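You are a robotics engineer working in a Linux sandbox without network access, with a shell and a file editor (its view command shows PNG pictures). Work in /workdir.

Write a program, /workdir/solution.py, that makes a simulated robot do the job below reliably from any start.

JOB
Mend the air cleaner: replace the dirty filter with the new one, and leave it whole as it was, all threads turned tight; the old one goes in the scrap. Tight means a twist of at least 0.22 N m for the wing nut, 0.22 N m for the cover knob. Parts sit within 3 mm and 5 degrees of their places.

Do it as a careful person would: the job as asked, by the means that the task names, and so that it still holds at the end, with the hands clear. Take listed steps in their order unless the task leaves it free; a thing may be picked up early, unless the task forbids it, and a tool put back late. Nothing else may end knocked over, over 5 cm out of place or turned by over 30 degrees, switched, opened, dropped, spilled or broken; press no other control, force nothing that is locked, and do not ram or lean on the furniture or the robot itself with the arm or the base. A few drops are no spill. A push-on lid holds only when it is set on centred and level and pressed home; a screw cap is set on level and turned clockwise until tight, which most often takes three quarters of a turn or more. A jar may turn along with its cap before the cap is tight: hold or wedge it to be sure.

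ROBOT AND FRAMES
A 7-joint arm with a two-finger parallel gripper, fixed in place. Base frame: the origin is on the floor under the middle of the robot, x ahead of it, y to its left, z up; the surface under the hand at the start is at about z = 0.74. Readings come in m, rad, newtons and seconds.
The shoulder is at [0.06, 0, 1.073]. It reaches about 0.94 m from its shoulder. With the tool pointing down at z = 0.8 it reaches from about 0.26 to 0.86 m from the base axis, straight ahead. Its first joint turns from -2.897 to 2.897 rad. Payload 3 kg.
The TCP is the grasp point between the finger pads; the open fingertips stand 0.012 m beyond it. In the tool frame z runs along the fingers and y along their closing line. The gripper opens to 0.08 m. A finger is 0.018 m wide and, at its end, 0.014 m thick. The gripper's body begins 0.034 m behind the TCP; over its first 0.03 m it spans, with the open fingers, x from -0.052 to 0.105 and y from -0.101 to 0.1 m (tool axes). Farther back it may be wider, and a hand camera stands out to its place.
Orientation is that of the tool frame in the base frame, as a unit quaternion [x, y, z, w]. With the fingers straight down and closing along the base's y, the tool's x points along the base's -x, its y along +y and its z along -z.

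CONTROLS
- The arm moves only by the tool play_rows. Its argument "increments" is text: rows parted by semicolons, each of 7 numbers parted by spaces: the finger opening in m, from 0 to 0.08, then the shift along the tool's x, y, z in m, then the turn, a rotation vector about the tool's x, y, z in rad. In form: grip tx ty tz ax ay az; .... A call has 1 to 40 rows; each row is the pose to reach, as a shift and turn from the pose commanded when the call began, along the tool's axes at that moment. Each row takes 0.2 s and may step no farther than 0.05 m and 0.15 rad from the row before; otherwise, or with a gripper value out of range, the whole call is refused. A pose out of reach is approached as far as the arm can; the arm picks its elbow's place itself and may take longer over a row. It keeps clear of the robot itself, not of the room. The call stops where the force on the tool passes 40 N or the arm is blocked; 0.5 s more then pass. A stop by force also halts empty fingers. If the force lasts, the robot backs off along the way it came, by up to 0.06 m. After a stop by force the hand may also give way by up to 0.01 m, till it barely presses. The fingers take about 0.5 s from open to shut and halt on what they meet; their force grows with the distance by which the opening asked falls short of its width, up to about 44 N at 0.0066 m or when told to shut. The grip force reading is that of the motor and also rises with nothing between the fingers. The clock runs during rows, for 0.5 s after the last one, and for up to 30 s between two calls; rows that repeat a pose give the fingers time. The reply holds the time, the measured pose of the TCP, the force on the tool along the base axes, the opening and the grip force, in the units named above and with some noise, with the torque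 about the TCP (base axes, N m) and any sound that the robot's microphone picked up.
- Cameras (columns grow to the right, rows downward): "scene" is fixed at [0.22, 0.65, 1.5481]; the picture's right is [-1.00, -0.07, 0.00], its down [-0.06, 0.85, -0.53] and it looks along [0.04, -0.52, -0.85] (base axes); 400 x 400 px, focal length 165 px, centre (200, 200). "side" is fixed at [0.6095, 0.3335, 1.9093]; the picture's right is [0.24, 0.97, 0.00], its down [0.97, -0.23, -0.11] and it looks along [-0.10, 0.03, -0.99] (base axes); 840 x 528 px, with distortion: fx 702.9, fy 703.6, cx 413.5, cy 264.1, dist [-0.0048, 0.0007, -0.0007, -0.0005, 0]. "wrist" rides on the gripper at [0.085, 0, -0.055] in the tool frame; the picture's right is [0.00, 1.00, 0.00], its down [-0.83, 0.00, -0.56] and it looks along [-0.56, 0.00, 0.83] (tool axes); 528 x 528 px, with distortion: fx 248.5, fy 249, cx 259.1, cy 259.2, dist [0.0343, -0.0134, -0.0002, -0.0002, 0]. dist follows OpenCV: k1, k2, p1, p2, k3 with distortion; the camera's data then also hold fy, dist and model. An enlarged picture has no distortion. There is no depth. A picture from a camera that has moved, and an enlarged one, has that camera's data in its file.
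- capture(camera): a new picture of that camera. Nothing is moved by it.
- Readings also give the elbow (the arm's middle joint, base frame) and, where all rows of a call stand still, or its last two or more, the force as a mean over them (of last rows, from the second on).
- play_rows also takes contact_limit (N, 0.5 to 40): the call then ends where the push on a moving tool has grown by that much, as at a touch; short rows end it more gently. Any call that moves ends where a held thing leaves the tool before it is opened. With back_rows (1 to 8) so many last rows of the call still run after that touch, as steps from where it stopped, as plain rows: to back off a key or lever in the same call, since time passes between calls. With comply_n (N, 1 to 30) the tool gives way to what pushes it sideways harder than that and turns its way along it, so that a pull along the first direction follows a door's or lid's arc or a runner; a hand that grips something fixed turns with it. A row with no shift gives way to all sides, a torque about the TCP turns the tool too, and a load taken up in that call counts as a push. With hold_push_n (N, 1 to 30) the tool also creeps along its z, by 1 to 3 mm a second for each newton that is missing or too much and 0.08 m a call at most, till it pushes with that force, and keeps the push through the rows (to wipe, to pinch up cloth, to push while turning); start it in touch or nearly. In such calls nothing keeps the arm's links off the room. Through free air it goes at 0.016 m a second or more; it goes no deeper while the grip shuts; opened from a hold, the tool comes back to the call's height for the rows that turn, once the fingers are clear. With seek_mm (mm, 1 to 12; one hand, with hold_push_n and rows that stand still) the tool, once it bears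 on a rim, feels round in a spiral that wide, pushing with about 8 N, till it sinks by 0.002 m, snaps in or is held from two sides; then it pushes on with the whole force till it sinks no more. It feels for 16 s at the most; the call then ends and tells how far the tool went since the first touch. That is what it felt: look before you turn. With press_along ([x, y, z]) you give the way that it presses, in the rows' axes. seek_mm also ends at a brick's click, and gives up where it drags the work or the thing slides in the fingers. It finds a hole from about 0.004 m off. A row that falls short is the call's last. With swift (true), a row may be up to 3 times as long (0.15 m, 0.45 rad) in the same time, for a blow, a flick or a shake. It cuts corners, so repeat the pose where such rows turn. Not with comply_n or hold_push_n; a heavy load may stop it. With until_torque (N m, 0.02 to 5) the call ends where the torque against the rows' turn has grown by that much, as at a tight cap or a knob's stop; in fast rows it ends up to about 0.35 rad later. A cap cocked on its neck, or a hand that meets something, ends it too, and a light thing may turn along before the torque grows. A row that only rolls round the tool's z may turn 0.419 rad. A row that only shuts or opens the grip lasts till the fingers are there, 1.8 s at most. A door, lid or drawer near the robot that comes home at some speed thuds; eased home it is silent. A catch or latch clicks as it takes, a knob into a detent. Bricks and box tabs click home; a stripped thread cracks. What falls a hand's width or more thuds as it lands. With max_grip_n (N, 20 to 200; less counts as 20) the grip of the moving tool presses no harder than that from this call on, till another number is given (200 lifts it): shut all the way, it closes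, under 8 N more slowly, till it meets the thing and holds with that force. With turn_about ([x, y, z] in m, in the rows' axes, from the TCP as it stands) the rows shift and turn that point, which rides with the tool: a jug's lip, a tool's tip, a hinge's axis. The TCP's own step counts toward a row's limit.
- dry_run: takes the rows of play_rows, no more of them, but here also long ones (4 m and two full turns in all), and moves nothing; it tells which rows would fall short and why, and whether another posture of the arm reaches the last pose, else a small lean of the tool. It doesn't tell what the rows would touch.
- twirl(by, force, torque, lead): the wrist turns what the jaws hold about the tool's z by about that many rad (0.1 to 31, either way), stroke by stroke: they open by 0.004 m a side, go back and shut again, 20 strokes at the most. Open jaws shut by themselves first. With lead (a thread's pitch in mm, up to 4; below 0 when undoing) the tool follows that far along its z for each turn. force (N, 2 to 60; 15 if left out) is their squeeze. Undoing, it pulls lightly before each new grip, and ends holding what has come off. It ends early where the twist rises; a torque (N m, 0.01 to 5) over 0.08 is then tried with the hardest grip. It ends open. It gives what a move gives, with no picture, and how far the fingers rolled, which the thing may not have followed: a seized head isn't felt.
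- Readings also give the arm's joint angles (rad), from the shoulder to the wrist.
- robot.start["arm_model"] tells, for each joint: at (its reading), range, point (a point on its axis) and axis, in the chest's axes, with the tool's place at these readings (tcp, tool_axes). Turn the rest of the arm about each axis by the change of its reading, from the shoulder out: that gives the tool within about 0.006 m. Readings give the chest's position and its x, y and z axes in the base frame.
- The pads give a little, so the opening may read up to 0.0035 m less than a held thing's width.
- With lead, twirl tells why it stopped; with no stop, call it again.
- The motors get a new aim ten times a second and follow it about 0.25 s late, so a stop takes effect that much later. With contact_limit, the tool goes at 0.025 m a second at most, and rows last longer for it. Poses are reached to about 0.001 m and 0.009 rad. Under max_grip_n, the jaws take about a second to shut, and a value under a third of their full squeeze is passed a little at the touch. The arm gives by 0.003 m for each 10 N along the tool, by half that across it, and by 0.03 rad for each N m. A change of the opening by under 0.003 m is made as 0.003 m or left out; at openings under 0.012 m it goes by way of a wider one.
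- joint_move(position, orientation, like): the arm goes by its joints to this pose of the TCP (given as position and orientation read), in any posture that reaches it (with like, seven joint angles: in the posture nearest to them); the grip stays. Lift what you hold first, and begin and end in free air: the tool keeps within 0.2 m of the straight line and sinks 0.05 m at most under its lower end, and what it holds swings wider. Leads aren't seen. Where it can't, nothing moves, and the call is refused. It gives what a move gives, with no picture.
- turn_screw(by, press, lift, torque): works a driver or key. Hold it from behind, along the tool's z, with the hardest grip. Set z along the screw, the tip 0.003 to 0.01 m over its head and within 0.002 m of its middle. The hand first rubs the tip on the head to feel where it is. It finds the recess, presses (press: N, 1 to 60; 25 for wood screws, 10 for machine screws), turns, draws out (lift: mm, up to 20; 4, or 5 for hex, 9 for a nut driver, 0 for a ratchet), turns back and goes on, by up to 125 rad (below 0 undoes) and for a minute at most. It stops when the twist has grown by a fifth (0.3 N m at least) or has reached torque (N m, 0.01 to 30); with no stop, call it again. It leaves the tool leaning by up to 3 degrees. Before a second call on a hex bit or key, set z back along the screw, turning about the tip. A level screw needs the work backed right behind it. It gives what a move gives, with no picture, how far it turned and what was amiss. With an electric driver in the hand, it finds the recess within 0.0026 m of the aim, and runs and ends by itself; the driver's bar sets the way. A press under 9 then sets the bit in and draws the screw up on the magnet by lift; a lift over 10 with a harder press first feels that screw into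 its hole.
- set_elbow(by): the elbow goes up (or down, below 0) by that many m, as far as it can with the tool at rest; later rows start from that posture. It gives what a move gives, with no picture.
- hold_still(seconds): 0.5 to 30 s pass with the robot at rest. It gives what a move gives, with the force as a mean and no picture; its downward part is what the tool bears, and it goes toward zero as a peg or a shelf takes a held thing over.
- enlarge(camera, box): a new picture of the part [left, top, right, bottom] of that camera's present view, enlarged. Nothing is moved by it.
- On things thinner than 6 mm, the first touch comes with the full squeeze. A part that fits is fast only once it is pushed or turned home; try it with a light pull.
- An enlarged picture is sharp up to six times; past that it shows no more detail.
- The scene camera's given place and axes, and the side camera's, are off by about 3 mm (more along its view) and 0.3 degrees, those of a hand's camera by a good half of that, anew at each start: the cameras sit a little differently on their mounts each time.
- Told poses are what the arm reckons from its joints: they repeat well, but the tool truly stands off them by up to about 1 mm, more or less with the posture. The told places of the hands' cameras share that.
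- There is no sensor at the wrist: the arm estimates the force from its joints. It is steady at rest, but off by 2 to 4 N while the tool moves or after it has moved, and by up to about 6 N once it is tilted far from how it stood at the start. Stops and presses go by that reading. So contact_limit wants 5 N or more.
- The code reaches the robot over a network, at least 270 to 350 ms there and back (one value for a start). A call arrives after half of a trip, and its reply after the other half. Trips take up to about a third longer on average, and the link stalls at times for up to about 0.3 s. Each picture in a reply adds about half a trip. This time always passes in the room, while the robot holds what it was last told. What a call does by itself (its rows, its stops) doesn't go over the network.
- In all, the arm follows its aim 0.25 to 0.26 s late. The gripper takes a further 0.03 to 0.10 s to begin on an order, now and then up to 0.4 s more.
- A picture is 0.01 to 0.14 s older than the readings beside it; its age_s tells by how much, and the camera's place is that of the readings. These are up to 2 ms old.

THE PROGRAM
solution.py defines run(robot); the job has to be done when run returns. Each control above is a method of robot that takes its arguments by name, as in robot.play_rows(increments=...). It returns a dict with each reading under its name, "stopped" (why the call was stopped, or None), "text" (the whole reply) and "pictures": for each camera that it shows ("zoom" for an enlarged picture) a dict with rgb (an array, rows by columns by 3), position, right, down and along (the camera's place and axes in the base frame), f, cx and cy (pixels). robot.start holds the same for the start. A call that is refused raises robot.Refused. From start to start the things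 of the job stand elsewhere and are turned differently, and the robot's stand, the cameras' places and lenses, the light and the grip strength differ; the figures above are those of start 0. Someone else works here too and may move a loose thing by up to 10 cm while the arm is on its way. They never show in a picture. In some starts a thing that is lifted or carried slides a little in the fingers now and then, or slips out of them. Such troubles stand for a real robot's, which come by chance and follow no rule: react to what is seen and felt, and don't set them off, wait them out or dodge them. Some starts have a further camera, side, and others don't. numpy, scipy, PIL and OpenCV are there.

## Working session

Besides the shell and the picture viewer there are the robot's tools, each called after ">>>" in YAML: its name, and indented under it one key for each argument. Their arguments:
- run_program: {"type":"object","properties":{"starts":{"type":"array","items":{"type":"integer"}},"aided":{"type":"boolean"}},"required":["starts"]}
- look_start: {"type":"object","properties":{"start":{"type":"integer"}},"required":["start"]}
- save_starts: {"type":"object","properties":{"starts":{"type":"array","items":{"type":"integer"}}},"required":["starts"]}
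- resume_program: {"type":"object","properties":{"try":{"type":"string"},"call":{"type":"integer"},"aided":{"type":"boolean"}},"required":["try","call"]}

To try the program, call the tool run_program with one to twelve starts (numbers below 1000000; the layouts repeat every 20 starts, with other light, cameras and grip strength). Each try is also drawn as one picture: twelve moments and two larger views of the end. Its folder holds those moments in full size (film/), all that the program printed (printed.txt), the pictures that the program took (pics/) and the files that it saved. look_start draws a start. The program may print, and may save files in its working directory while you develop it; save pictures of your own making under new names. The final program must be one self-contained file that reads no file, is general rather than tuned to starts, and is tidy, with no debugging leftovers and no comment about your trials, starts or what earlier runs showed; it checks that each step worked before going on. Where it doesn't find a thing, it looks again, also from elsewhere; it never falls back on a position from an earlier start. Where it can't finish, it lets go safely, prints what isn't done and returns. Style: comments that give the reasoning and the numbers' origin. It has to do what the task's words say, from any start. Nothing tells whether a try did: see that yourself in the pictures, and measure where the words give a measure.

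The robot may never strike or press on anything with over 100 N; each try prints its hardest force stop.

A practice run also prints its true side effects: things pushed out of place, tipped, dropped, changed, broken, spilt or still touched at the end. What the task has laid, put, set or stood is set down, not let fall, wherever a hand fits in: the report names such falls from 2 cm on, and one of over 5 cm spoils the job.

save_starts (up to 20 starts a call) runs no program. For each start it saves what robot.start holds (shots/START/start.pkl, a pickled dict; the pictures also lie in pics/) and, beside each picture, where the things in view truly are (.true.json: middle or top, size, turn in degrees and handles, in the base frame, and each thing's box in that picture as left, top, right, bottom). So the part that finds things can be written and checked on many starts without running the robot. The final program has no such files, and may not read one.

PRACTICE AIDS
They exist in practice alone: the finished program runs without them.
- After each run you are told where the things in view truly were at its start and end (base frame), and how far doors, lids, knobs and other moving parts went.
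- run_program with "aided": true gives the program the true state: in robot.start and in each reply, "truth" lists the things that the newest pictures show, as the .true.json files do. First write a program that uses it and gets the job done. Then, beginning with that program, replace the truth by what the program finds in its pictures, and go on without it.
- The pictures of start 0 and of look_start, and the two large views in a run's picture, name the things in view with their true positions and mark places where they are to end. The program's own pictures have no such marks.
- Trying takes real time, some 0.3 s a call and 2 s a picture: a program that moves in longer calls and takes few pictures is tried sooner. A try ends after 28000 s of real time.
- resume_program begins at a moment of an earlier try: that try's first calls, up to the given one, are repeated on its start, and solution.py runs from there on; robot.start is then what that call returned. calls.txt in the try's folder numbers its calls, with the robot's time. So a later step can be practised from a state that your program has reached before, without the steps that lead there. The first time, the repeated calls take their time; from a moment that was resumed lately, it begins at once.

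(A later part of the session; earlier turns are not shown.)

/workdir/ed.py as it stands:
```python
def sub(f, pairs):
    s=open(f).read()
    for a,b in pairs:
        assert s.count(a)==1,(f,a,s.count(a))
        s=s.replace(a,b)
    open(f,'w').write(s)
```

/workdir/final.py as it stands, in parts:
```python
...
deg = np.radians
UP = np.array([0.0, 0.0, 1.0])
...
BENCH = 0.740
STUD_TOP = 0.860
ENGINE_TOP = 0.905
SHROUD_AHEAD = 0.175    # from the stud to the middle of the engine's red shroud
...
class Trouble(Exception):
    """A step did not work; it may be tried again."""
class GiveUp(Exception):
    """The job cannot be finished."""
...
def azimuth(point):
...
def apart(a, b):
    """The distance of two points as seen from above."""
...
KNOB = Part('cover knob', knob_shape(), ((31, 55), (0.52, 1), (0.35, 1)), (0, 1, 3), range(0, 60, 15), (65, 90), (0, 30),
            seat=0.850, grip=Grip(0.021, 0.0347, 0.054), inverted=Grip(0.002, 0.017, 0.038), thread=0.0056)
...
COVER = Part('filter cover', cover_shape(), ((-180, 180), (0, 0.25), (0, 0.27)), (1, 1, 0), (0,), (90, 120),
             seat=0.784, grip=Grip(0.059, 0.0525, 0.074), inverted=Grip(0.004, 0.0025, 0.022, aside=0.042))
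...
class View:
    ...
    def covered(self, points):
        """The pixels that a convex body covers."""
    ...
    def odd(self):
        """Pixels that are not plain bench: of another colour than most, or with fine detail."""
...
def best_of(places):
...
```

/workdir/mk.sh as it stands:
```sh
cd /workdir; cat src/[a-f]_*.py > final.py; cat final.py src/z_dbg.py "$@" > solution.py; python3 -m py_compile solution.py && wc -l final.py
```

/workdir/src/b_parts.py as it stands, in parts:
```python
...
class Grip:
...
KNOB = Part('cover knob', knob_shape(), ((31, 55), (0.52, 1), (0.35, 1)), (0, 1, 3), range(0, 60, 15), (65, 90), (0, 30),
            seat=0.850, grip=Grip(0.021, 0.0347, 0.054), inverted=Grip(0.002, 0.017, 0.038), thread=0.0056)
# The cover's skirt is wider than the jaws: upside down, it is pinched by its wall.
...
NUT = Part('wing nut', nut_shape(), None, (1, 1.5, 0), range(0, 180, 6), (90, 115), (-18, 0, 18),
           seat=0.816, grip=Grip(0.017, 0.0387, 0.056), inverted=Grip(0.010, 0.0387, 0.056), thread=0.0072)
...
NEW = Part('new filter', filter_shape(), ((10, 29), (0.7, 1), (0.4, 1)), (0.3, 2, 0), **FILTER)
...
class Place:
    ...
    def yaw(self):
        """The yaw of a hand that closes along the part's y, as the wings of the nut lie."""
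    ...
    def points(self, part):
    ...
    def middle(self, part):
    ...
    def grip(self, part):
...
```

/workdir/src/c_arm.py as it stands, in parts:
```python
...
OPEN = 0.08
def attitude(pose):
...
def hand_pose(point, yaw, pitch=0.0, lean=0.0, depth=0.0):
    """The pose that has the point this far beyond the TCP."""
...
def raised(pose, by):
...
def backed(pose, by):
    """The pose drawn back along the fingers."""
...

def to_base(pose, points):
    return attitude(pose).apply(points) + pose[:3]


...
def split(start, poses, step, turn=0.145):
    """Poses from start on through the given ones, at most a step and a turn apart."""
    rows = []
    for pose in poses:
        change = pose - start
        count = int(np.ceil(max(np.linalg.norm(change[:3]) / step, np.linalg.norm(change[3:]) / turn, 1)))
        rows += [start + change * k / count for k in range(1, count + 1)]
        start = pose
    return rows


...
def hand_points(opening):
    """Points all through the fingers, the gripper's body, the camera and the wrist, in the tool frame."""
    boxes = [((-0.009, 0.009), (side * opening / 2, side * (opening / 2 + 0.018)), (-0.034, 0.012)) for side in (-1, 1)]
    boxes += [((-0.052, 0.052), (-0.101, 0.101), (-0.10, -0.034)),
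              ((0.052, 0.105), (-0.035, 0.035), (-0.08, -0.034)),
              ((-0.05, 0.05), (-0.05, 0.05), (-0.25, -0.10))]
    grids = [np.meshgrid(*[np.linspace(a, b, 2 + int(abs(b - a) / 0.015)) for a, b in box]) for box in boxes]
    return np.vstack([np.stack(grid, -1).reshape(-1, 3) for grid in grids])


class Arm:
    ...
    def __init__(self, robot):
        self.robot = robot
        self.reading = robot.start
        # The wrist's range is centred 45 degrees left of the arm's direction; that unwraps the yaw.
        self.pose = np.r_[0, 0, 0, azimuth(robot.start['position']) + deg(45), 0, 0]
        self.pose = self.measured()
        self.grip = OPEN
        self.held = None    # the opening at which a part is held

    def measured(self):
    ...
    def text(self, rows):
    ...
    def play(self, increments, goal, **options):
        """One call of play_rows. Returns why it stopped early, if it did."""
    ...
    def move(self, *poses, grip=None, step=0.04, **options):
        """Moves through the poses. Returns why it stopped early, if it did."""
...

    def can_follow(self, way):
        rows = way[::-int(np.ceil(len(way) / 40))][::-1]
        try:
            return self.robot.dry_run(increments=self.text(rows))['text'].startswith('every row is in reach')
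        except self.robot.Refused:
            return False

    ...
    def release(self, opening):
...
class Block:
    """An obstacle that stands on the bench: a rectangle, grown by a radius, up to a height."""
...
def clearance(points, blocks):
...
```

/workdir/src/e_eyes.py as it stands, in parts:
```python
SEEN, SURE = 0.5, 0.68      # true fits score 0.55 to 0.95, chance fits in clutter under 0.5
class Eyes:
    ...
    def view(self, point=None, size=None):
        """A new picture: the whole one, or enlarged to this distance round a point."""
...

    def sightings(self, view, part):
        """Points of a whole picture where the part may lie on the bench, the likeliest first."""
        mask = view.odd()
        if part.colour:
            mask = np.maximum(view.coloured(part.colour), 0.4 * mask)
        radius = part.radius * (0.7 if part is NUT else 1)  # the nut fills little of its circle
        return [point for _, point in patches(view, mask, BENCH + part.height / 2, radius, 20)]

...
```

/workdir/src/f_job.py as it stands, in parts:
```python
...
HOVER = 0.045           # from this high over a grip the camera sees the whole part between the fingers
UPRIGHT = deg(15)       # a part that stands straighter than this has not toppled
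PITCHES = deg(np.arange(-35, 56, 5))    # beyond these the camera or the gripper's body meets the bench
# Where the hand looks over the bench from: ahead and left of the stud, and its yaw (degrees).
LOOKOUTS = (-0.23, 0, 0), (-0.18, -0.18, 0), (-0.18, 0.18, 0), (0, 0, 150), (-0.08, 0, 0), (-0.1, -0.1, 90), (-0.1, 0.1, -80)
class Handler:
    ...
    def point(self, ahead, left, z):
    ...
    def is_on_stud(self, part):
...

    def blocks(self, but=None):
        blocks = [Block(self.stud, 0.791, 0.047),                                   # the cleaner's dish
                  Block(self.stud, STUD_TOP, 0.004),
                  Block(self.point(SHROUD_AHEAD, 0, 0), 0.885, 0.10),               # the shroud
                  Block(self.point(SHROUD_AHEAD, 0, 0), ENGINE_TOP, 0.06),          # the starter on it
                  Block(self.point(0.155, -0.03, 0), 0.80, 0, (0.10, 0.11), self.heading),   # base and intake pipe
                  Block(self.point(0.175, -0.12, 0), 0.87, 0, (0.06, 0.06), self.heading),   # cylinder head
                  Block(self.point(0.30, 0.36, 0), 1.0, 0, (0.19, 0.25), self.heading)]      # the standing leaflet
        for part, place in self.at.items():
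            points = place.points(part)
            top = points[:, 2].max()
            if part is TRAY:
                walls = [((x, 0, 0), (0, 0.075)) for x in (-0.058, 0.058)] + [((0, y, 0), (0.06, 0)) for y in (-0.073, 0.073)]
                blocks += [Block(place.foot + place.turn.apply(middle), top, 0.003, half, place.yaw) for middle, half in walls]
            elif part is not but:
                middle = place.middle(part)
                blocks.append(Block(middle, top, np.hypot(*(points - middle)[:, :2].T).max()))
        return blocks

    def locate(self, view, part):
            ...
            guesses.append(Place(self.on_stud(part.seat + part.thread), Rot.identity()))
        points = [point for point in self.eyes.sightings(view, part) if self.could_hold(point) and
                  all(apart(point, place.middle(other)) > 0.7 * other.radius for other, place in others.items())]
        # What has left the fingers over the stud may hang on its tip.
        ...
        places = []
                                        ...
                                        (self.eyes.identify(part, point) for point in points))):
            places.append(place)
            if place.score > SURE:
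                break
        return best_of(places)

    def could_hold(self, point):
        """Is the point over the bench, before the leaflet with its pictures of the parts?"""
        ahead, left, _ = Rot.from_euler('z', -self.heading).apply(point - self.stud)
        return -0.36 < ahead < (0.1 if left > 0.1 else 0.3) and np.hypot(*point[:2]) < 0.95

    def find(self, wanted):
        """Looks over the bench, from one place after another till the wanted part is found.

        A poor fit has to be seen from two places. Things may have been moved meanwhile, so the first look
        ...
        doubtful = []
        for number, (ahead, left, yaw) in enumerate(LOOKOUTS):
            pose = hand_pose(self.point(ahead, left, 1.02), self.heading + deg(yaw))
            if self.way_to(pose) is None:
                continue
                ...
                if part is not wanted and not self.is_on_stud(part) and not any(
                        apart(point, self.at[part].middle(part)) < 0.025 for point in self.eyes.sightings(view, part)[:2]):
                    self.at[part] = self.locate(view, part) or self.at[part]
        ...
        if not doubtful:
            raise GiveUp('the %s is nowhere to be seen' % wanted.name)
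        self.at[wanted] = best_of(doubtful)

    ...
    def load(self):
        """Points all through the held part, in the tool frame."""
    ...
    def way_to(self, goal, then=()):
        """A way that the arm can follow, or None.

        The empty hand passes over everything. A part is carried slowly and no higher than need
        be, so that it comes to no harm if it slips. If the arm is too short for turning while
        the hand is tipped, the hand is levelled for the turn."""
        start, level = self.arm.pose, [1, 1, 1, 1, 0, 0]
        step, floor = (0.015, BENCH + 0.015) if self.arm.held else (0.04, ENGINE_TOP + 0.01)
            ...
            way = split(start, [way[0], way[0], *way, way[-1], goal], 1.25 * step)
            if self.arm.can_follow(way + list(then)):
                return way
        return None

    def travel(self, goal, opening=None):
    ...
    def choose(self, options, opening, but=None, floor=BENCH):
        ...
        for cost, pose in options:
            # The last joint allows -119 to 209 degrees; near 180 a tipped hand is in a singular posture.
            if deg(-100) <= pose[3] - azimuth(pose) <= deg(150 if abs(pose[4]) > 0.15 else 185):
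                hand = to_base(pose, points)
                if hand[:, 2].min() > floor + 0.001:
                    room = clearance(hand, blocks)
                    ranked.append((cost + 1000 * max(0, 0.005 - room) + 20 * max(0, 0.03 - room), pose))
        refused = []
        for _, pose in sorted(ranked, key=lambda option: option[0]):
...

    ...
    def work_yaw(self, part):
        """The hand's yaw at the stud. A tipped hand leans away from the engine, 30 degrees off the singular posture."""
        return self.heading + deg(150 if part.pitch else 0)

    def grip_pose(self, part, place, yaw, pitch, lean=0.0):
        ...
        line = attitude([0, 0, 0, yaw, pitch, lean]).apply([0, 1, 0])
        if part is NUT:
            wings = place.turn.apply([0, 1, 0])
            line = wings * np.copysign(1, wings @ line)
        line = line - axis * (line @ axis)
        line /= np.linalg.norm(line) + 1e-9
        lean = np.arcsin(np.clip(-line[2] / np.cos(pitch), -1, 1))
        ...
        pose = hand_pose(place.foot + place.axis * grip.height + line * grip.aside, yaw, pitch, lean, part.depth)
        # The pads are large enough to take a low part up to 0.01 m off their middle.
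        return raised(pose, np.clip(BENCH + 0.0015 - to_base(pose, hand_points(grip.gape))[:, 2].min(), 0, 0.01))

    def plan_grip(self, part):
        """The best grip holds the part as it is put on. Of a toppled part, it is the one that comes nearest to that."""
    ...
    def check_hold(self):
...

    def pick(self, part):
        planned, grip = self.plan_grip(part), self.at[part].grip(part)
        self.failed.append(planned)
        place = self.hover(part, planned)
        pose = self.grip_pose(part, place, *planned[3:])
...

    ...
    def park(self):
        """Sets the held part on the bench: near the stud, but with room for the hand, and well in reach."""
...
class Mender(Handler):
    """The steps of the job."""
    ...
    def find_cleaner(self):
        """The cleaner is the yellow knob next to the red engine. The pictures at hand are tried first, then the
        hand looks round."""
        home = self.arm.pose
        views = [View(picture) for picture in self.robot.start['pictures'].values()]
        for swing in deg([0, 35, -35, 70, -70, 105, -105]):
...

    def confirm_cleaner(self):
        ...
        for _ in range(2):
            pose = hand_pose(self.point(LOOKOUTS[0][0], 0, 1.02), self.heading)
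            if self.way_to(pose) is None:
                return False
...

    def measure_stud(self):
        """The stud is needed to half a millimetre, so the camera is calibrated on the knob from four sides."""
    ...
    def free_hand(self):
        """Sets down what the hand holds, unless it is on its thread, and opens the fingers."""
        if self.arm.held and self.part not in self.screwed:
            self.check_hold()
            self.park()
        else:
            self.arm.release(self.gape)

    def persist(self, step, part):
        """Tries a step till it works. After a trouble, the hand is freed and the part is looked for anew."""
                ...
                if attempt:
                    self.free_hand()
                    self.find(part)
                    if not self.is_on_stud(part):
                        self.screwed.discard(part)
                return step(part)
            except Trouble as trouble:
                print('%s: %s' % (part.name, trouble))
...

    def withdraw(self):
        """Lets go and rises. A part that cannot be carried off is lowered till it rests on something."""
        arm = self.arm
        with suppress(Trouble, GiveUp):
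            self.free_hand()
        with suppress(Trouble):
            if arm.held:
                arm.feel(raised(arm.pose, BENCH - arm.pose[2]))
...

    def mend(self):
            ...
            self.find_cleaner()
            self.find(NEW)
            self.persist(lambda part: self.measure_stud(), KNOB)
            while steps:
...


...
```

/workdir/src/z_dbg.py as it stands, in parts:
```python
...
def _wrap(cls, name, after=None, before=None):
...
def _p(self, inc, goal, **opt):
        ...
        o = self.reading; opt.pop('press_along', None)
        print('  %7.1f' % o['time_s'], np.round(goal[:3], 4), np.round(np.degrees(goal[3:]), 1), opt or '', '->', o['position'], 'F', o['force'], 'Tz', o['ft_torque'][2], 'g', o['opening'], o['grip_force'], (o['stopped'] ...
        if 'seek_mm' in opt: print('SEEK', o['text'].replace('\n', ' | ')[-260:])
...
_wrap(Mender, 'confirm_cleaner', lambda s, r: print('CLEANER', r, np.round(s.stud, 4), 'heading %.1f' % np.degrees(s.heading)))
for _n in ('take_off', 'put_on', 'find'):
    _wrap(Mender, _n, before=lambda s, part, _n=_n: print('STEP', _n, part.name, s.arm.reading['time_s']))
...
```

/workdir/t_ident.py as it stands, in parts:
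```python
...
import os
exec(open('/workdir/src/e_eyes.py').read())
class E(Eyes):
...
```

View /workdir/v.png

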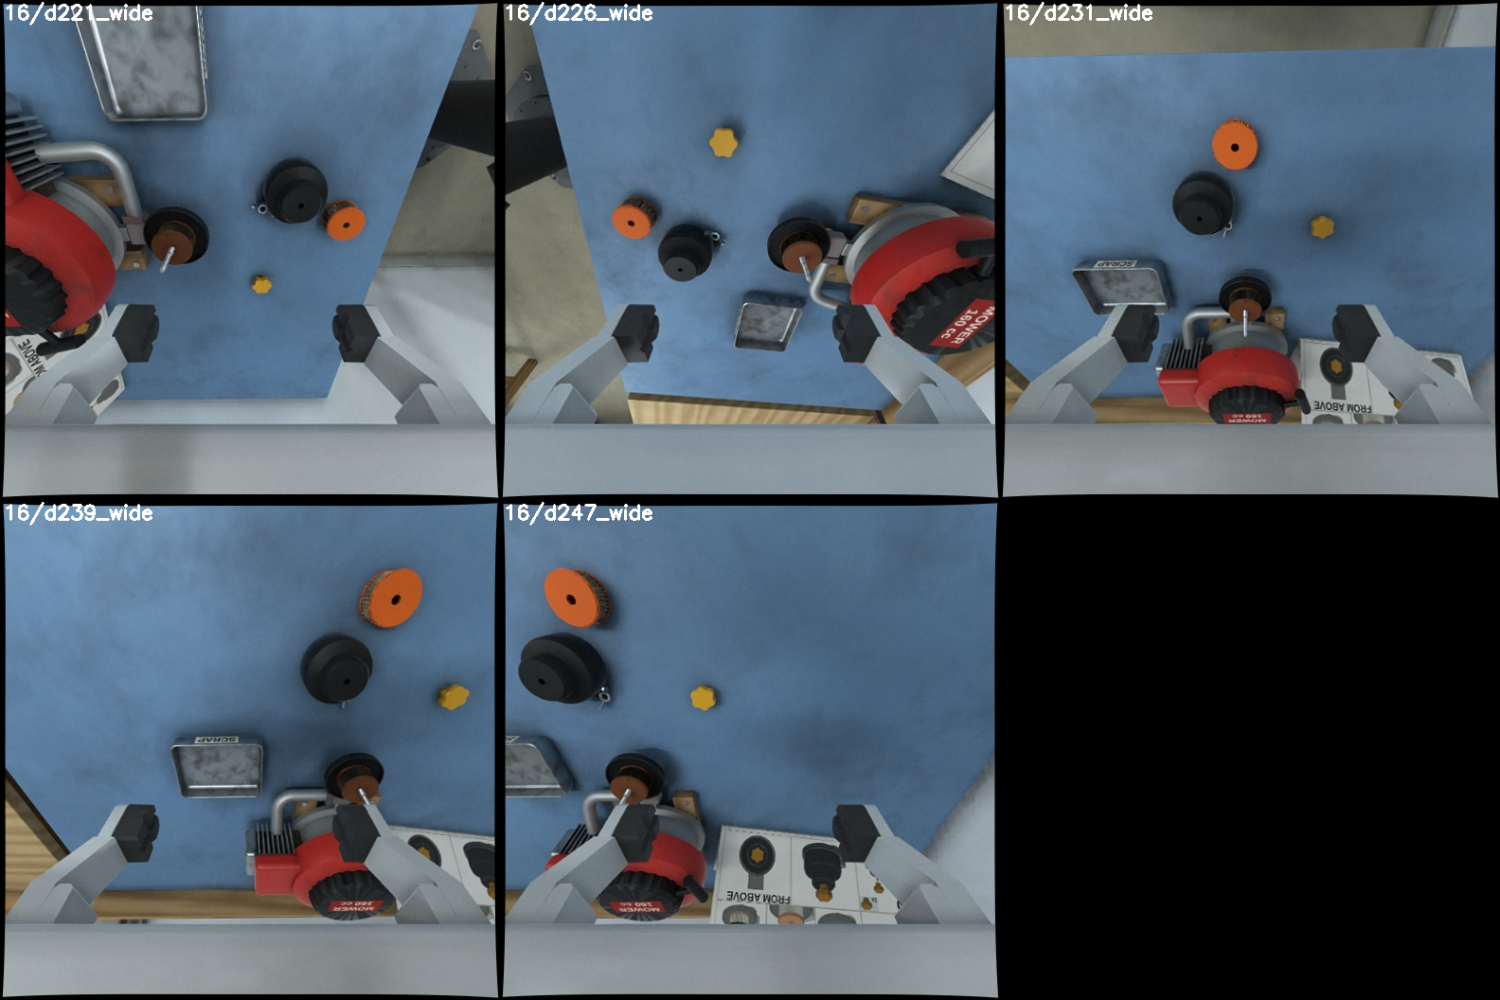

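```bash
cd /workdir && rm -rf old/src_030 && cp -r src old/src_030 && cat > /tmp/e1.py <<'EOF'
from ed import sub
sub('src/b_parts.py', [("inverted=Grip(0.002, 0.017, 0.038)", "inverted=Grip(-0.0035, 0.017, 0.038)")])
sub('src/c_arm.py', [
("""        count = int(np.ceil(max(np.linalg.norm(change[:3]) / step, np.linalg.norm(change[3:]) / turn, 1)))
""", """        angle = np.hypot(abs(change[3]) + abs(change[5]), change[4])    # at worst, yaw and lean add up
        count = int(np.ceil(max(np.linalg.norm(change[:3]) / step, angle / turn, 1)))
"""),
("""    boxes += [((-0.052, 0.052), (-0.101, 0.101), (-0.10, -0.034)),
              ((0.052, 0.105), (-0.035, 0.035), (-0.08, -0.034)),
              ((-0.05, 0.05), (-0.05, 0.05), (-0.25, -0.10))]
""", """    boxes += [((-0.04, 0.04), (-0.101, 0.101), (-0.10, -0.034)),
              ((0.052, 0.105), (-0.035, 0.035), (-0.08, -0.052)),
              ((-0.052, 0.052), (-0.052, 0.052), (-0.25, -0.046))]
"""),
("""def to_base(pose, points):
""", """def is_overstretched(pose):
    \"\"\"Fingers that point outward by over 36 degrees come in line with the forearm, and the wrist flips.\"\"\"
    return attitude(pose).apply(UP)[:2] @ pose[:2] > np.sin(deg(36)) * np.hypot(*pose[:2])


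def to_base(pose, points):
"""),
("""        # The wrist's range is centred 45 degrees left of the arm's direction; that unwraps the yaw.
        self.pose = np.r_[0, 0, 0, azimuth(robot.start['position']) + deg(45), 0, 0]
        self.pose = self.measured()
        self.grip = OPEN
        self.held = None    # the opening at which a part is held
""", """        # The wrist's range is centred 45 degrees left of the arm's direction; that unwraps the yaw.
        self.pose = np.r_[0, 0, 0, azimuth(robot.start['position']) + deg(45), 0, 0]
        self.pose = self.home = self.measured()
        self.grip = OPEN
        self.held = None    # the opening at which a part is held
"""),
("""    def can_follow(self, way):
""", """    def unwind(self):
        \"\"\"Rises clear of the work and goes by the joints to the first posture, whatever the wrist has done.\"\"\"
        self.move(backed(self.pose, 0.03))
        self.move(raised(self.pose, max(0, 1.05 - self.pose[2])))
        start = self.robot.start
        with suppress(self.robot.Refused):
            self.reading = self.robot.joint_move(position=start['position'], orientation=start['orientation'],
                                                 like=start['joint angles'])
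            self.pose = self.home
        self.pose = self.measured()

    def can_follow(self, way):
"""),
])
sub('src/e_eyes.py', [
("""    def sightings(self, view, part):
        \"\"\"Points of a whole picture where the part may lie on the bench, the likeliest first.\"\"\"
        mask = view.odd()
""", """    def sightings(self, view, part, others):
        \"\"\"Points of a whole picture where the part may lie on the bench among the others, the likeliest first.\"\"\"
        mask = view.odd()
        for other, place in others.items():
            mask *= 1 - cv2.dilate(view.covered(place.points(other)), np.ones((5, 5)))
"""),
])
sub('src/f_job.py', [
("PITCHES = deg(np.arange(-35, 56, 5))", "PITCHES = deg(np.arange(-40, 56, 5))"),
("""    def blocks(self, but=None):
        blocks = [Block(self.stud, 0.791, 0.047),                                   # the cleaner's dish
                  Block(self.stud, STUD_TOP, 0.004),
                  Block(self.point(SHROUD_AHEAD, 0, 0), 0.885, 0.10),               # the shroud
                  Block(self.point(SHROUD_AHEAD, 0, 0), ENGINE_TOP, 0.06),          # the starter on it
                  Block(self.point(0.155, -0.03, 0), 0.80, 0, (0.10, 0.11), self.heading),   # base and intake pipe
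                  Block(self.point(0.175, -0.12, 0), 0.87, 0, (0.06, 0.06), self.heading),   # cylinder head
                  Block(self.point(0.30, 0.36, 0), 1.0, 0, (0.19, 0.25), self.heading)]      # the standing leaflet
        for part, place in self.at.items():
""", """    def fixed_blocks(self):
        return [Block(self.stud, 0.791, 0.047),                                             # the cleaner's dish
                Block(self.stud, STUD_TOP, 0.004),
                Block(self.point(SHROUD_AHEAD, 0, 0), 0.885, 0.10),                         # the shroud
                Block(self.point(SHROUD_AHEAD, 0, 0), ENGINE_TOP, 0.06),                    # the starter on it
                Block(self.point(0.155, -0.03, 0), 0.80, 0, (0.10, 0.11), self.heading),    # base and intake pipe
                Block(self.point(0.175, -0.12, 0), 0.87, 0, (0.06, 0.06), self.heading),    # cylinder head
                Block(self.point(0.30, 0.36, 0), 1.0, 0, (0.19, 0.25), self.heading)]       # the standing leaflet

    def blocks(self, but=None):
        blocks = self.fixed_blocks()
        for part, place in self.at.items():
"""),
("""        points = [point for point in self.eyes.sightings(view, part) if self.could_hold(point) and
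""", """        points = [point for point in self.eyes.sightings(view, part, others) if self.is_over_bench(point) and
"""),
("""            places.append(place)
            if place.score > SURE:
                break
        return best_of(places)

    def could_hold(self, point):
""", """            if clearance(place.middle(part)[None], self.fixed_blocks()) > -0.02:    # deeper in, it is the engine's own edges
                places.append(place)
                if place.score > SURE:
                    break
        return best_of(places)

    def is_over_bench(self, point):
"""),
("""        return -0.36 < ahead < (0.1 if left > 0.1 else 0.3) and np.hypot(*point[:2]) < 0.95
""", """        return -0.36 < ahead < (0.1 if left > 0.1 else 0.3) and np.hypot(*point[:2]) < 0.95

    def lookout(self, ahead, left, yaw):
        return hand_pose(self.point(ahead, left, 1.02), self.heading + deg(yaw))
"""),
("""        for number, (ahead, left, yaw) in enumerate(LOOKOUTS):
            pose = hand_pose(self.point(ahead, left, 1.02), self.heading + deg(yaw))
""", """        for number, lookout in enumerate(LOOKOUTS):
            pose = self.lookout(*lookout)
"""),
("for point in self.eyes.sightings(view, part)[:2]):", "for point in self.eyes.sightings(view, part, {})[:2]):"),
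("            raise GiveUp('the %s is nowhere to be seen' % wanted.name)\n", "            raise Trouble('the %s is nowhere to be seen' % wanted.name)\n"),
("""        be, so that it comes to no harm if it slips. If the arm is too short for turning while
        the hand is tipped, the hand is levelled for the turn.\"\"\"
""", """        be, so that it comes to no harm if it slips. If the arm cannot turn the hand while it
        is tipped, the hand is levelled for the turn.\"\"\"
"""),
("""            if self.arm.can_follow(way + list(then)):
""", """            if (corners[0] is not goal or not any(map(is_overstretched, way))) and self.arm.can_follow(way + list(then)):
"""),
("""            if deg(-100) <= pose[3] - azimuth(pose) <= deg(150 if abs(pose[4]) > 0.15 else 185):
                hand = to_base(pose, points)
                if hand[:, 2].min() > floor + 0.001:
                    room = clearance(hand, blocks)
                    ranked.append((cost + 1000 * max(0, 0.005 - room) + 20 * max(0, 0.03 - room), pose))
""", """            if deg(-100) <= pose[3] - azimuth(pose) <= deg(185) and not is_overstretched(pose):
                hand = to_base(pose, points)
                room = clearance(hand, blocks)
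                # The blocks are drawn large, so the last of the way, which is felt, may lead a little into them.
                if hand[:, 2].min() > floor and room > -0.012 and clearance(to_base(backed(pose, HOVER - 0.01), points), blocks) > 0:
                    ranked.append((cost + 1000 * max(0, 0.005 - room) + 20 * max(0, 0.03 - room), pose))
"""),
("            # The last joint allows -119 to 209 degrees; near 180 a tipped hand is in a singular posture.\n", "            # The last joint allows -119 to 209 degrees.\n"),
("""        if part is NUT:
            wings = place.turn.apply([0, 1, 0])
            line = wings * np.copysign(1, wings @ line)
        line = line - axis * (line @ axis)
""", """        if part is NUT:     # level, so that both fingers get down to the wings of a lying nut
            wings = place.turn.apply([0, 1, 0]) * [1, 1, 0]
            line = wings * np.copysign(1, wings @ line)
        else:
            line = line - axis * (line @ axis)
"""),
("""        # The pads are large enough to take a low part up to 0.01 m off their middle.
        return raised(pose, np.clip(BENCH + 0.0015 - to_base(pose, hand_points(grip.gape))[:, 2].min(), 0, 0.01))
""", """        # The pads are large enough to take a low part up to 0.013 m off their middle.
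        return raised(pose, np.clip(BENCH + 0.0005 - to_base(pose, hand_points(grip.gape))[:, 2].min(), 0, 0.013))
"""),
("""            pose = hand_pose(self.point(LOOKOUTS[0][0], 0, 1.02), self.heading)
""", """            pose = self.lookout(*LOOKOUTS[0])
"""),
("        home = self.arm.pose\n", "        home = self.arm.home\n"),
("""        if self.arm.held and self.part not in self.screwed:
            self.check_hold()
""", """        if self.arm.held and self.part not in self.screwed:
            if self.way_to(self.lookout(*LOOKOUTS[0])) is None:
                self.arm.unwind()
            self.check_hold()
"""),
("""                    self.free_hand()
                    self.find(part)
                    if not self.is_on_stud(part):
                        self.screwed.discard(part)
""", """                    self.free_hand()
                    self.arm.unwind()
                    self.find(part)
                    if not self.is_on_stud(part):
                        self.screwed.discard(part)
"""),
("""            self.find(NEW)
            self.persist(lambda part""", """            self.persist(self.find, NEW)
            self.persist(lambda part"""),
])
EOF
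python3 /tmp/e1.py && sh mk.sh && python3 - <<'EOF'
import pickle
d=pickle.load(open('/workdir/shots/0/start.pkl','rb')); print({k:(type(v).__name__ if k in('pictures','text','arm_model') else v) for k,v in d.items()})
EOF
```

```text
1449 final.py
{'stopped': None, 'text': 'str', 'time_s': 0.0, 'position': [0.428, 0.1241, 1.1554], 'orientation': [-0.001, 1.0, 0.0, 0.0], 'force': [0.0, 0.0, 0.0], 'ft_torque': [0.0, 0.0, 0.0], 'opening': 0.08, 'grip_force': 0.1, 'joint angles': [0.276, -0.541, 0.04, 2.384, 0.023, 1.299, 0.304], 'elbow': [-0.0289, -0.0221, 1.3859], 'chest position': [0.0, 0.0001, 1.0729], 'chest axes': [[1.0, 0.0, 0.0], [0.0, 1.0, 0.0], [0.0, 0.0, 1.0]], 'pictures': 'dict', 'arm_model': 'dict'}
```

```bash
cd /workdir && cat > /tmp/e2.py <<'EOF'
from ed import sub
sub('src/c_arm.py', [
("""def is_overstretched(pose):
    \"\"\"Fingers that point outward by over 36 degrees come in line with the forearm, and the wrist flips.\"\"\"
    return attitude(pose).apply(UP)[:2] @ pose[:2] > np.sin(deg(36)) * np.hypot(*pose[:2])
""", """def flips_wrist(pose):
    \"\"\"Near the bench the forearm points down and 25 to 45 degrees outward. Fingers that come in line with it, or
    point farther out, make the wrist flip over.\"\"\"
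    outward, sideways, _ = Rot.from_euler('z', -azimuth(pose)).apply(attitude(pose).apply(UP))
    return outward > np.sin(deg(36 if abs(sideways) > np.sin(deg(14)) else 21))
"""),
])
sub('src/f_job.py', [
("not any(map(is_overstretched, way))", "not any(map(flips_wrist, way))"),
("and not is_overstretched(pose):", "and not flips_wrist(pose):"),
("""        \"\"\"The hand's yaw at the stud. A tipped hand leans away from the engine, 30 degrees off the singular posture.\"\"\"
        return self.heading + deg(150 if part.pitch else 0)
""", """        \"\"\"The hand's yaw at the stud. A tipped hand leans away from the engine, but 30 degrees off the forearm's line.\"\"\"
        return min(self.heading, azimuth(self.stud)) + deg(150) if part.pitch else self.heading
"""),
("""    def pick(self, part):
        planned, grip = self.plan_grip(part), self.at[part].grip(part)
        self.failed.append(planned)
""", """    def make_room(self, part):
        \"\"\"Sets aside another loose part if it lies within the hand's half width of this one.\"\"\"
        for other in (COVER, NEW, KNOB, NUT):
            if other is not part and other in self.at and not self.is_on_stud(other):
                if apart(self.at[other].middle(other), self.at[part].middle(part)) < 0.11 + other.radius:
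                    self.pick(other, may_make_room=False)
                    return self.park()

    def pick(self, part, may_make_room=True):
        try:
            planned, grip = self.plan_grip(part), self.at[part].grip(part)
        except Trouble:
            if may_make_room:
                self.make_room(part)
            raise
        self.failed.append(planned)
"""),
("        with suppress(Trouble, GiveUp):\n", "        with suppress(Trouble):\n"),
])
sub('src/z_dbg.py', [
("o['opening'], o['grip_force'], (o['stopped']", "o['opening'], o['grip_force'], 'q', np.round(np.degrees(o['joint angles'])[[2, 4, 5, 6]]).astype(int), (o['stopped']"),
("for _n in ('take_off', 'put_on', 'find'):", "_wrap(Arm, 'unwind', lambda s, r: print('UNWOUND', s.reading['time_s'], np.round(s.pose, 3), s.reading['joint angles'], s.reading['text'][:100].replace('\\n', '|')))\nfor _n in ('take_off', 'put_on', 'find', 'make_room'):"),
])
EOF
python3 /tmp/e2.py && cat > t_drop.py <<'EOF'

import traceback
PLAN = [(NEW, 1), (KNOB, 2), (COVER, 2), (NUT, 4)]
def run(robot):
    m = Mender(robot); arm = m.arm
    rng = np.random.default_rng(int(abs(sum(robot.start['position'])) * 1e6) + SEED)
    R = []
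    if ROWTEST:
        p = arm.pose
        rows = split(p, [p + [0, 0, 0, deg(150), 0, 0]], .04) + [p + [0, 0, 0, deg(150), -.145 * k, 0] for k in (1, 2)]
        try: arm.play(arm.text(rows), rows[-1]); R.append('rowtest ok')
        except Trouble as e: R.append(str(e))
        arm.unwind()
    m.find_cleaner(); m.find(NEW); m.measure_stud()
    for part, n in PLAN:
        try:
            if part is not NEW: m.persist(m.take_off, part)
            if n: m.find(part); m.persist(m.fetch, part)
            for k in range(n):
                pitch = deg(rng.uniform(35, 75) if part.pitch == 0 else rng.uniform(-50, -20))
                pose = hand_pose(m.point(rng.uniform(-.16, -.12), rng.uniform(-.03, .05), 0.74 + rng.uniform(.07, .13)), m.heading + deg(rng.uniform(60, 100)), pitch)
                try: m.travel(pose)
                except Trouble as e: print('TESTMOVE', e)
                arm.release(OPEN); robot.hold_still(seconds=3); t0 = arm.reading['time_s']
                m.persist(m.find, part); tilt = np.degrees(m.at[part].tilt)
                print('DROPPED', part.name, 'tilt %.0f' % tilt, np.round(m.at[part].middle(part), 3))
                R.append('%s %.0f FAIL' % (part.name[-5:], tilt))
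                m.persist(m.fetch, part)
                R[-1] = R[-1][:-4] + 'ok %.0fs' % (arm.reading['time_s'] - t0)
            if n: m.park()
        except Exception as e:
            print('EXC', traceback.format_exc()[-300:]); R.append('%s EXC %s' % (part.name, e)); m.withdraw(); arm.unwind()
    print(' ' * 1400); print('; '.join(R))
SEED = 0; ROWTEST = True
EOF
sh mk.sh t_drop.py
```

```text
1464 final.py
```

>>> run_program:
  starts: [0,2,5,8,13,16]
  aided: true

```text
start 0: the program ran to its end; ended at 1120 s after 647 calls; force stops 0; side effects: none; picture: runs/031_start0/film.png
truly, at the start (base frame, m): filter middle [0.489, 0.136, 0.756], turned -50.0 degrees; filter cover middle [0.575, 0.2, 0.817], turned -90.0 degrees; cover knob middle [0.575, 0.2, 0.862], turned -90.0 degrees; scrap top [0.575, -0.025, 0.744], turned -90.0 degrees
truly, at the end (base frame, m): filter middle [0.349, 0.33, 0.756], turned -167.0 degrees; filter cover middle [0.525, 0.272, 0.778], turned -35.0 degrees; wing nut middle [0.441, 0.31, 0.746], turned -19.0 degrees; cover knob middle [0.391, 0.132, 0.754], turned -161.0 degrees; dirty filter middle [0.575, 0.2, 0.8], turned -90.0 degrees; scrap top [0.575, -0.025, 0.744], turned -90.0 degrees
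s gave trouble again and again' % part.name)
<run_path>.GiveUp: the wing nut gave trouble again and again

   1115.2 [0.3439 0.2088 1.0202] [-2.1  0.  -0. ]  -> [0.3432, 0.2085, 1.0205] F [0.7, -1.1, 0.0] Tz -0.15 g 0.0556 0.0 q [14  9 55 31]  
   1116.4 [0.3439 0.2088 1.0202] [-2.1  0.  -0. ]  -> [0.3432, 0.2085, 1.0205] F [0.7, -1.0, 0.1] Tz -0.16 g 0.0556 0.0 q [14  9 55 31]  
   1117.5 [0.3436 0.2086 1.0503] [-2.   0.1 -0.1]  -> [0.3432, 0.2088, 1.0506] F [0.2, 0.0, -1.1] Tz -0.22 g 0.0556 0.0 q [14  9 60 31]  
   1118.6 [0.3436 0.2086 1.0503] [-2.   0.1 -0.1]  -> [0.3432, 0.209, 1.0503] F [0.2, 0.1, -1.0] Tz -0.24 g 0.0556 0.0 q [14  9 60 31]  
UNWOUND 1120.2 [ 0.428  0.124  1.155  0.002 -0.    -0.004] [0.265, -0.543, 0.047, 2.386, 0.031, 1.295, 0.297] time_s: 1120.2|position: [0.4276, 0.124, 1.1551]|orientation: [-0.001, 1.0, 0.002, 0.0]|force: [1.2,
                                                                                                                                                                                                                                                                                                                                                                                                                                                                                                                                                                                                                                                                                                                                                                                                                                                                                                                                                                                                                                                                                                                                                                                                                                                                                                                                                                                                                                                        
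rowtest ok; ilter 179 ok 90s;  knob 4 ok 28s;  knob 65 ok 71s; cover 120 FAIL; filter cover EXC the filter cover gave trouble again and again; g nut 1 ok 53s; g nut 122 FAIL; wing nut EXC the wing nut gave trouble again and again

start 2: the program ran to its end; ended at 1888 s after 1183 calls; force stops 2, the hardest at 40 N; side effects: none; picture: runs/031_start2/film.png
truly, at the start (base frame, m): filter middle [0.583, 0.254, 0.756], turned -9.0 degrees; filter cover middle [0.575, 0.1, 0.817], turned -90.0 degrees; cover knob middle [0.575, 0.1, 0.862], turned -90.0 degrees; scrap top [0.575, -0.125, 0.744], turned -90.0 degrees; scrap tray middle [0.575, -0.125, 0.755], turned -90.0 degrees
truly, at the end (base frame, m): filter middle [0.48, 0.241, 0.756], turned -129.0 degrees; filter cover middle [0.55, 0.381, 0.773], turned 138.0 degrees; wing nut middle [0.438, 0.198, 0.746], turned 3.0 degrees; cover knob middle [0.568, 0.149, 0.758], turned -14.0 degrees; dirty filter middle [0.575, 0.1, 0.8], turned -90.0 degrees; scrap top [0.575, -0.125, 0.744], turned -90.0 degrees; scrap tray middle [0.575, -0.125, 0.755], turned -90.0 degrees
 on the tool changed by as much as was asked; the commanded pose now lies on the ro 
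   1881.3 [0.4395 0.198  0.7551] [ 95. -20.   0.]  -> [0.4386, 0.1979, 0.7553] F [0.4, 1.3, 2.0] Tz 0.36 g 0.0555 0.1 q [  12   70   14 -136]  
   1883.3 [0.4395 0.198  0.985 ] [ 95. -20.   0.]  -> [0.4386, 0.1976, 0.9851] F [-0.6, 1.3, -0.2] Tz 0.1 g 0.0555 0.1 q [  5  31  43 -95]  
   1884.4 [0.4401 0.1877 1.0132] [ 94.9 -19.9  -0.1]  -> [0.44, 0.1884, 1.0131] F [-1.0, 1.1, 2.4] Tz 0.17 g 0.0555 0.1 q [  4  28  47 -93]  
   1885.5 [0.4401 0.1877 1.05  ] [ 94.9 -19.9  -0.1]  -> [0.4399, 0.1878, 1.0493] F [-0.5, 1.8, 0.6] Tz 0.09 g 0.0555 0.1 q [  4  26  53 -91]  
UNWOUND 1887.9 [ 0.355 -0.221  1.118  0.006 -0.002  0.002] [-0.517, -0.6, -0.108, 2.52, -0.066, 1.216, -0.588] time_s: 1887.9|position: [0.3546, -0.2208, 1.1181]|orientation: [-0.003, 1.0, -0.001, 0.001]|force: 
                                                                                                                                                                                                                                                                                                                                                                                                                                                                                                                                                                                                                                                                                                                                                                                                                                                                                                                                                                                                                                                                                                                                                                                                                                                                                                                                                                                                                                                        
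rowtest ok; ilter 1 ok 25s;  knob 88 FAIL; cover knob EXC the cover knob gave trouble again and again; cover 176 ok 197s; cover 176 ok 163s; g nut 121 ok 490s; g nut 122 FAIL; wing nut EXC the wing nut gave trouble again and again

start 5: the program ran to its end; ended at 1359 s after 878 calls; force stops 0; side effects: none; picture: runs/031_start5/film.png
truly, at the start (base frame, m): filter middle [0.207, 0.537, 0.756], turned -63.0 degrees; filter cover middle [0.407, 0.548, 0.817], turned -45.0 degrees; cover knob middle [0.407, 0.548, 0.862], turned -45.0 degrees; scrap top [0.566, 0.389, 0.744], turned -45.0 degrees
truly, at the end (base frame, m): filter middle [0.174, 0.535, 0.756], turned -152.0 degrees; filter cover middle [0.171, 0.736, 0.778], turned 156.0 degrees; wing nut middle [0.318, 0.485, 0.749], turned 33.0 degrees; cover knob middle [0.333, 0.327, 0.752], turned 169.0 degrees; dirty filter middle [0.407, 0.548, 0.8], turned -45.0 degrees; scrap top [0.566, 0.389, 0.744], turned -45.0 degrees
Up('the %s gave trouble again and again' % part.name)
<run_path>.GiveUp: the wing nut gave trouble again and again

   1353.5 [0.2492 0.3807 1.0198] [46.6 -0.   0. ]  -> [0.2498, 0.3807, 1.0195] F [-0.7, -0.8, 1.5] Tz 0.16 g 0.054 0.0 q [-9 -3 52 20]  
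   1354.5 [0.2492 0.3807 1.0198] [46.6 -0.   0. ]  -> [0.2498, 0.3807, 1.0195] F [-0.8, -0.8, 1.5] Tz 0.16 g 0.054 0.0 q [-9 -3 52 20]  
   1355.5 [0.2494 0.3807 1.0497] [46.6 -0.1  0. ]  -> [0.2497, 0.3804, 1.0498] F [-2.6, 0.1, 0.7] Tz 0.08 g 0.054 0.0 q [-8 -3 57 20]  
   1356.5 [0.2494 0.3807 1.05  ] [46.6 -0.1  0. ]  -> [0.2498, 0.3805, 1.0495] F [-2.6, 0.1, 0.6] Tz 0.08 g 0.054 0.0 q [-8 -3 57 20]  
UNWOUND 1358.9 [ 0.164  0.533  1.129 -0.006  0.004  0.004] [1.265, -0.049, 0.11, 1.972, 0.009, 1.22, 1.377] time_s: 1358.9|position: [0.1642, 0.5334, 1.1294]|orientation: [0.003, 1.0, -0.002, -0.002]|force: [
                                                                                                                                                                                                                                                                                                                                                                                                                                                                                                                                                                                                                                                                                                                                                                                                                                                                                                                                                                                                                                                                                                                                                                                                                                                                                                                                                                                                                                                        
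rowtest ok; ilter 2 ok 25s;  knob 90 ok 102s;  knob 55 ok 71s; cover 0 ok 22s; cover 177 FAIL; filter cover EXC the filter cover gave trouble again and again; g nut 1 FAIL; wing nut EXC the wing nut gave trouble again and again

start 8: the program ran to its end; ended at 1312 s after 787 calls; force stops 0; side effects: none; picture: runs/031_start8/film.png
truly, at the start (base frame, m): filter middle [0.104, 0.669, 0.756], turned 79.0 degrees; filter cover middle [0.371, 0.583, 0.817], turned -45.0 degrees; cover knob middle [0.371, 0.583, 0.862], turned -45.0 degrees; scrap top [0.53, 0.424, 0.744], turned -45.0 degrees
truly, at the end (base frame, m): filter middle [0.109, 0.519, 0.756], turned 12.0 degrees; filter cover middle [0.281, 0.592, 0.777], turned 148.0 degrees; wing nut middle [0.218, 0.521, 0.746], turned -130.0 degrees; cover knob middle [0.291, 0.42, 0.752], turned -33.0 degrees; dirty filter middle [0.371, 0.583, 0.8], turned -45.0 degrees; scrap top [0.53, 0.424, 0.744], turned -45.0 degrees
e trouble again and again' % part.name)
<run_path>.GiveUp: the wing nut gave trouble again and again

   1305.8 [0.2084 0.4206 1.0198] [44.9 -0.1 -0.1]  -> [0.2088, 0.4209, 1.0195] F [-2.3, -0.7, -1.0] Tz -0.07 g 0.056 0.1 q [21  7 52 20]  
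   1306.9 [0.2084 0.4206 1.0198] [44.9 -0.1 -0.1]  -> [0.2088, 0.4209, 1.0195] F [-2.2, -0.7, -1.0] Tz -0.07 g 0.056 0.0 q [21  7 52 20]  
   1308.0 [0.2086 0.4206 1.0497] [44.9 -0.1 -0.2]  -> [0.2085, 0.4205, 1.0494] F [-1.9, 0.7, -2.0] Tz -0.01 g 0.056 0.1 q [21  8 57 20]  
   1309.0 [0.2086 0.4206 1.05  ] [44.9 -0.1 -0.2]  -> [0.2085, 0.4206, 1.049] F [-2.0, 0.7, -1.8] Tz -0.01 g 0.056 0.0 q [21  8 57 20]  
UNWOUND 1311.8 [-0.064  0.469  1.061  0.     0.    -0.   ] [0.929, -0.272, 0.859, 2.29, 0.237, 1.044, 1.648] time_s: 1311.8|position: [-0.0644, 0.4686, 1.0611]|orientation: [0.0, 1.0, 0.0, 0.0]|force: [-1.0, -
                                                                                                                                                                                                                                                                                                                                                                                                                                                                                                                                                                                                                                                                                                                                                                                                                                                                                                                                                                                                                                                                                                                                                                                                                                                                                                                                                                                                                                                        
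rowtest ok; ilter 91 ok 50s;  knob 56 ok 159s;  knob 66 ok 143s; cover 119 FAIL; filter cover EXC the filter cover gave trouble again and again; g nut 120 ok 61s; g nut 121 FAIL; wing nut EXC the wing nut gave trouble again and again

start 13: the program ran to its end; ended at 1228 s after 722 calls; force stops 0; side effects: none; picture: runs/031_start13/film.png
truly, at the start (base frame, m): filter middle [0.351, 0.418, 0.756], turned 84.0 degrees; filter cover middle [0.442, 0.583, 0.817], turned -45.0 degrees; cover knob middle [0.442, 0.583, 0.862], turned -45.0 degrees; scrap top [0.601, 0.424, 0.744], turned -45.0 degrees
truly, at the end (base frame, m): filter middle [0.181, 0.691, 0.756], turned -3.0 degrees; filter cover middle [0.263, 0.555, 0.773], turned -126.0 degrees; wing nut middle [0.301, 0.517, 0.749], turned 37.0 degrees; cover knob middle [0.346, 0.44, 0.752], turned 115.0 degrees; dirty filter middle [0.442, 0.583, 0.8], turned -45.0 degrees; scrap top [0.601, 0.424, 0.744], turned -45.0 degrees
07 g 0.0384 44.2 q [  17   49   17 -113] stopped in row 2: the force on the tool changed by as much as was asked; the commanded pose now lies on the ro 
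   1219.1 [0.3022 0.5155 0.755 ] [126. -25.   0.]  -> [0.3026, 0.5156, 0.755] F [1.2, -1.0, -0.6] Tz 0.09 g 0.0564 0.1 q [  17   49   17 -113]  
   1221.1 [0.3022 0.5155 0.985 ] [126. -25.   0.]  -> [0.3026, 0.5159, 0.9846] F [2.3, -1.2, -0.7] Tz 0.05 g 0.0564 0.1 q [ 13  34  41 -90]  
   1222.1 [0.3098 0.5054 1.012 ] [126. -25.  -0.]  -> [0.3096, 0.5056, 1.0117] F [0.6, -0.9, -1.0] Tz -0.22 g 0.0564 0.0 q [ 12  33  45 -90]  
   1223.1 [0.3098 0.5054 1.05  ] [126. -25.  -0.]  -> [0.3101, 0.506, 1.0499] F [0.3, 0.0, -2.0] Tz -0.13 g 0.0564 0.0 q [ 12  31  49 -87]  
UNWOUND 1228.0 [0.062 0.424 1.134 0.002 0.    0.004] [1.094, -0.459, 0.41, 2.335, 0.187, 1.239, 1.401] time_s: 1228.0|position: [0.0624, 0.424, 1.1336]|orientation: [-0.001, 1.0, -0.002, 0.0]|force: [-0.
                                                                                                                                                                                                                                                                                                                                                                                                                                                                                                                                                                                                                                                                                                                                                                                                                                                                                                                                                                                                                                                                                                                                                                                                                                                                                                                                                                                                                                                        
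rowtest ok; ilter 1 ok 24s;  knob 56 ok 45s;  knob 57 ok 48s; cover 118 ok 108s; cover 177 ok 159s; g nut 173 FAIL; wing nut EXC the wing nut gave trouble again and again

start 16: the program ran to its end; ended at 3355 s after 1442 calls; force stops 0; side effects: none; picture: runs/031_start16/film.png
truly, at the start (base frame, m): filter middle [0.259, 0.699, 0.756], turned 167.0 degrees; filter cover middle [0.477, 0.619, 0.817], turned -45.0 degrees; cover knob middle [0.477, 0.619, 0.862], turned -45.0 degrees; scrap top [0.636, 0.46, 0.744], turned -45.0 degrees
truly, at the end (base frame, m): filter middle [0.303, 0.616, 0.756], turned 41.0 degrees; filter cover middle [0.393, 0.461, 0.773], turned -43.0 degrees; wing nut middle [0.343, 0.605, 0.746], turned 42.0 degrees; cover knob middle [0.46, 0.849, 0.754], turned 112.0 degrees; dirty filter middle [0.477, 0.619, 0.8], turned -45.0 degrees; scrap top [0.636, 0.46, 0.744], turned -45.0 degrees
veUp('the %s gave trouble again and again' % part.name)
<run_path>.GiveUp: the wing nut gave trouble again and again

   3346.2 [0.3387 0.6101 0.7842] [131.5  -0.   -0. ]  -> [0.3383, 0.6102, 0.7842] F [1.6, -1.2, 1.7] Tz 0.09 g 0.0557 0.3 q [ 10 -11  39 -59]  
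   3348.3 [0.3387 0.6101 0.985 ] [131.5  -0.   -0. ]  -> [0.3384, 0.6095, 0.9852] F [1.0, -0.1, -0.4] Tz -0.04 g 0.0557 0.1 q [ 15  -8  59 -61]  
   3349.3 [0.3386 0.6099 1.0151] [131.5  -0.1  -0. ]  -> [0.3384, 0.61, 1.0152] F [3.6, -1.1, 1.4] Tz -0.02 g 0.0557 0.0 q [ 15  -7  63 -62]  
   3350.3 [0.3386 0.6099 1.05  ] [131.5  -0.1  -0. ]  -> [0.3384, 0.61, 1.0492] F [1.6, 1.3, 1.0] Tz 0.2 g 0.0557 0.2 q [ 16  -7  67 -62]  
UNWOUND 3354.8 [ 0.054  0.408  1.132  0.002 -0.002 -0.002] [1.148, -0.508, 0.375, 2.382, 0.187, 1.241, 1.417] time_s: 3354.8|position: [0.0545, 0.4082, 1.1325]|orientation: [-0.001, 1.0, 0.001, 0.001]|force: [2
                                                                                                                                                                                                                                                                                                                                                                                                                                                                                                                                                                                                                                                                                                                                                                                                                                                                                                                                                                                                                                                                                                                                                                                                                                                                                                                                                                                                                                                        
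rowtest ok; ilter 180 ok 84s; cover knob EXC the cover knob gave trouble again and again; cover 117 ok 69s; cover 119 ok 58s; g nut 108 FAIL; wing nut EXC the wing nut gave trouble again and again
```

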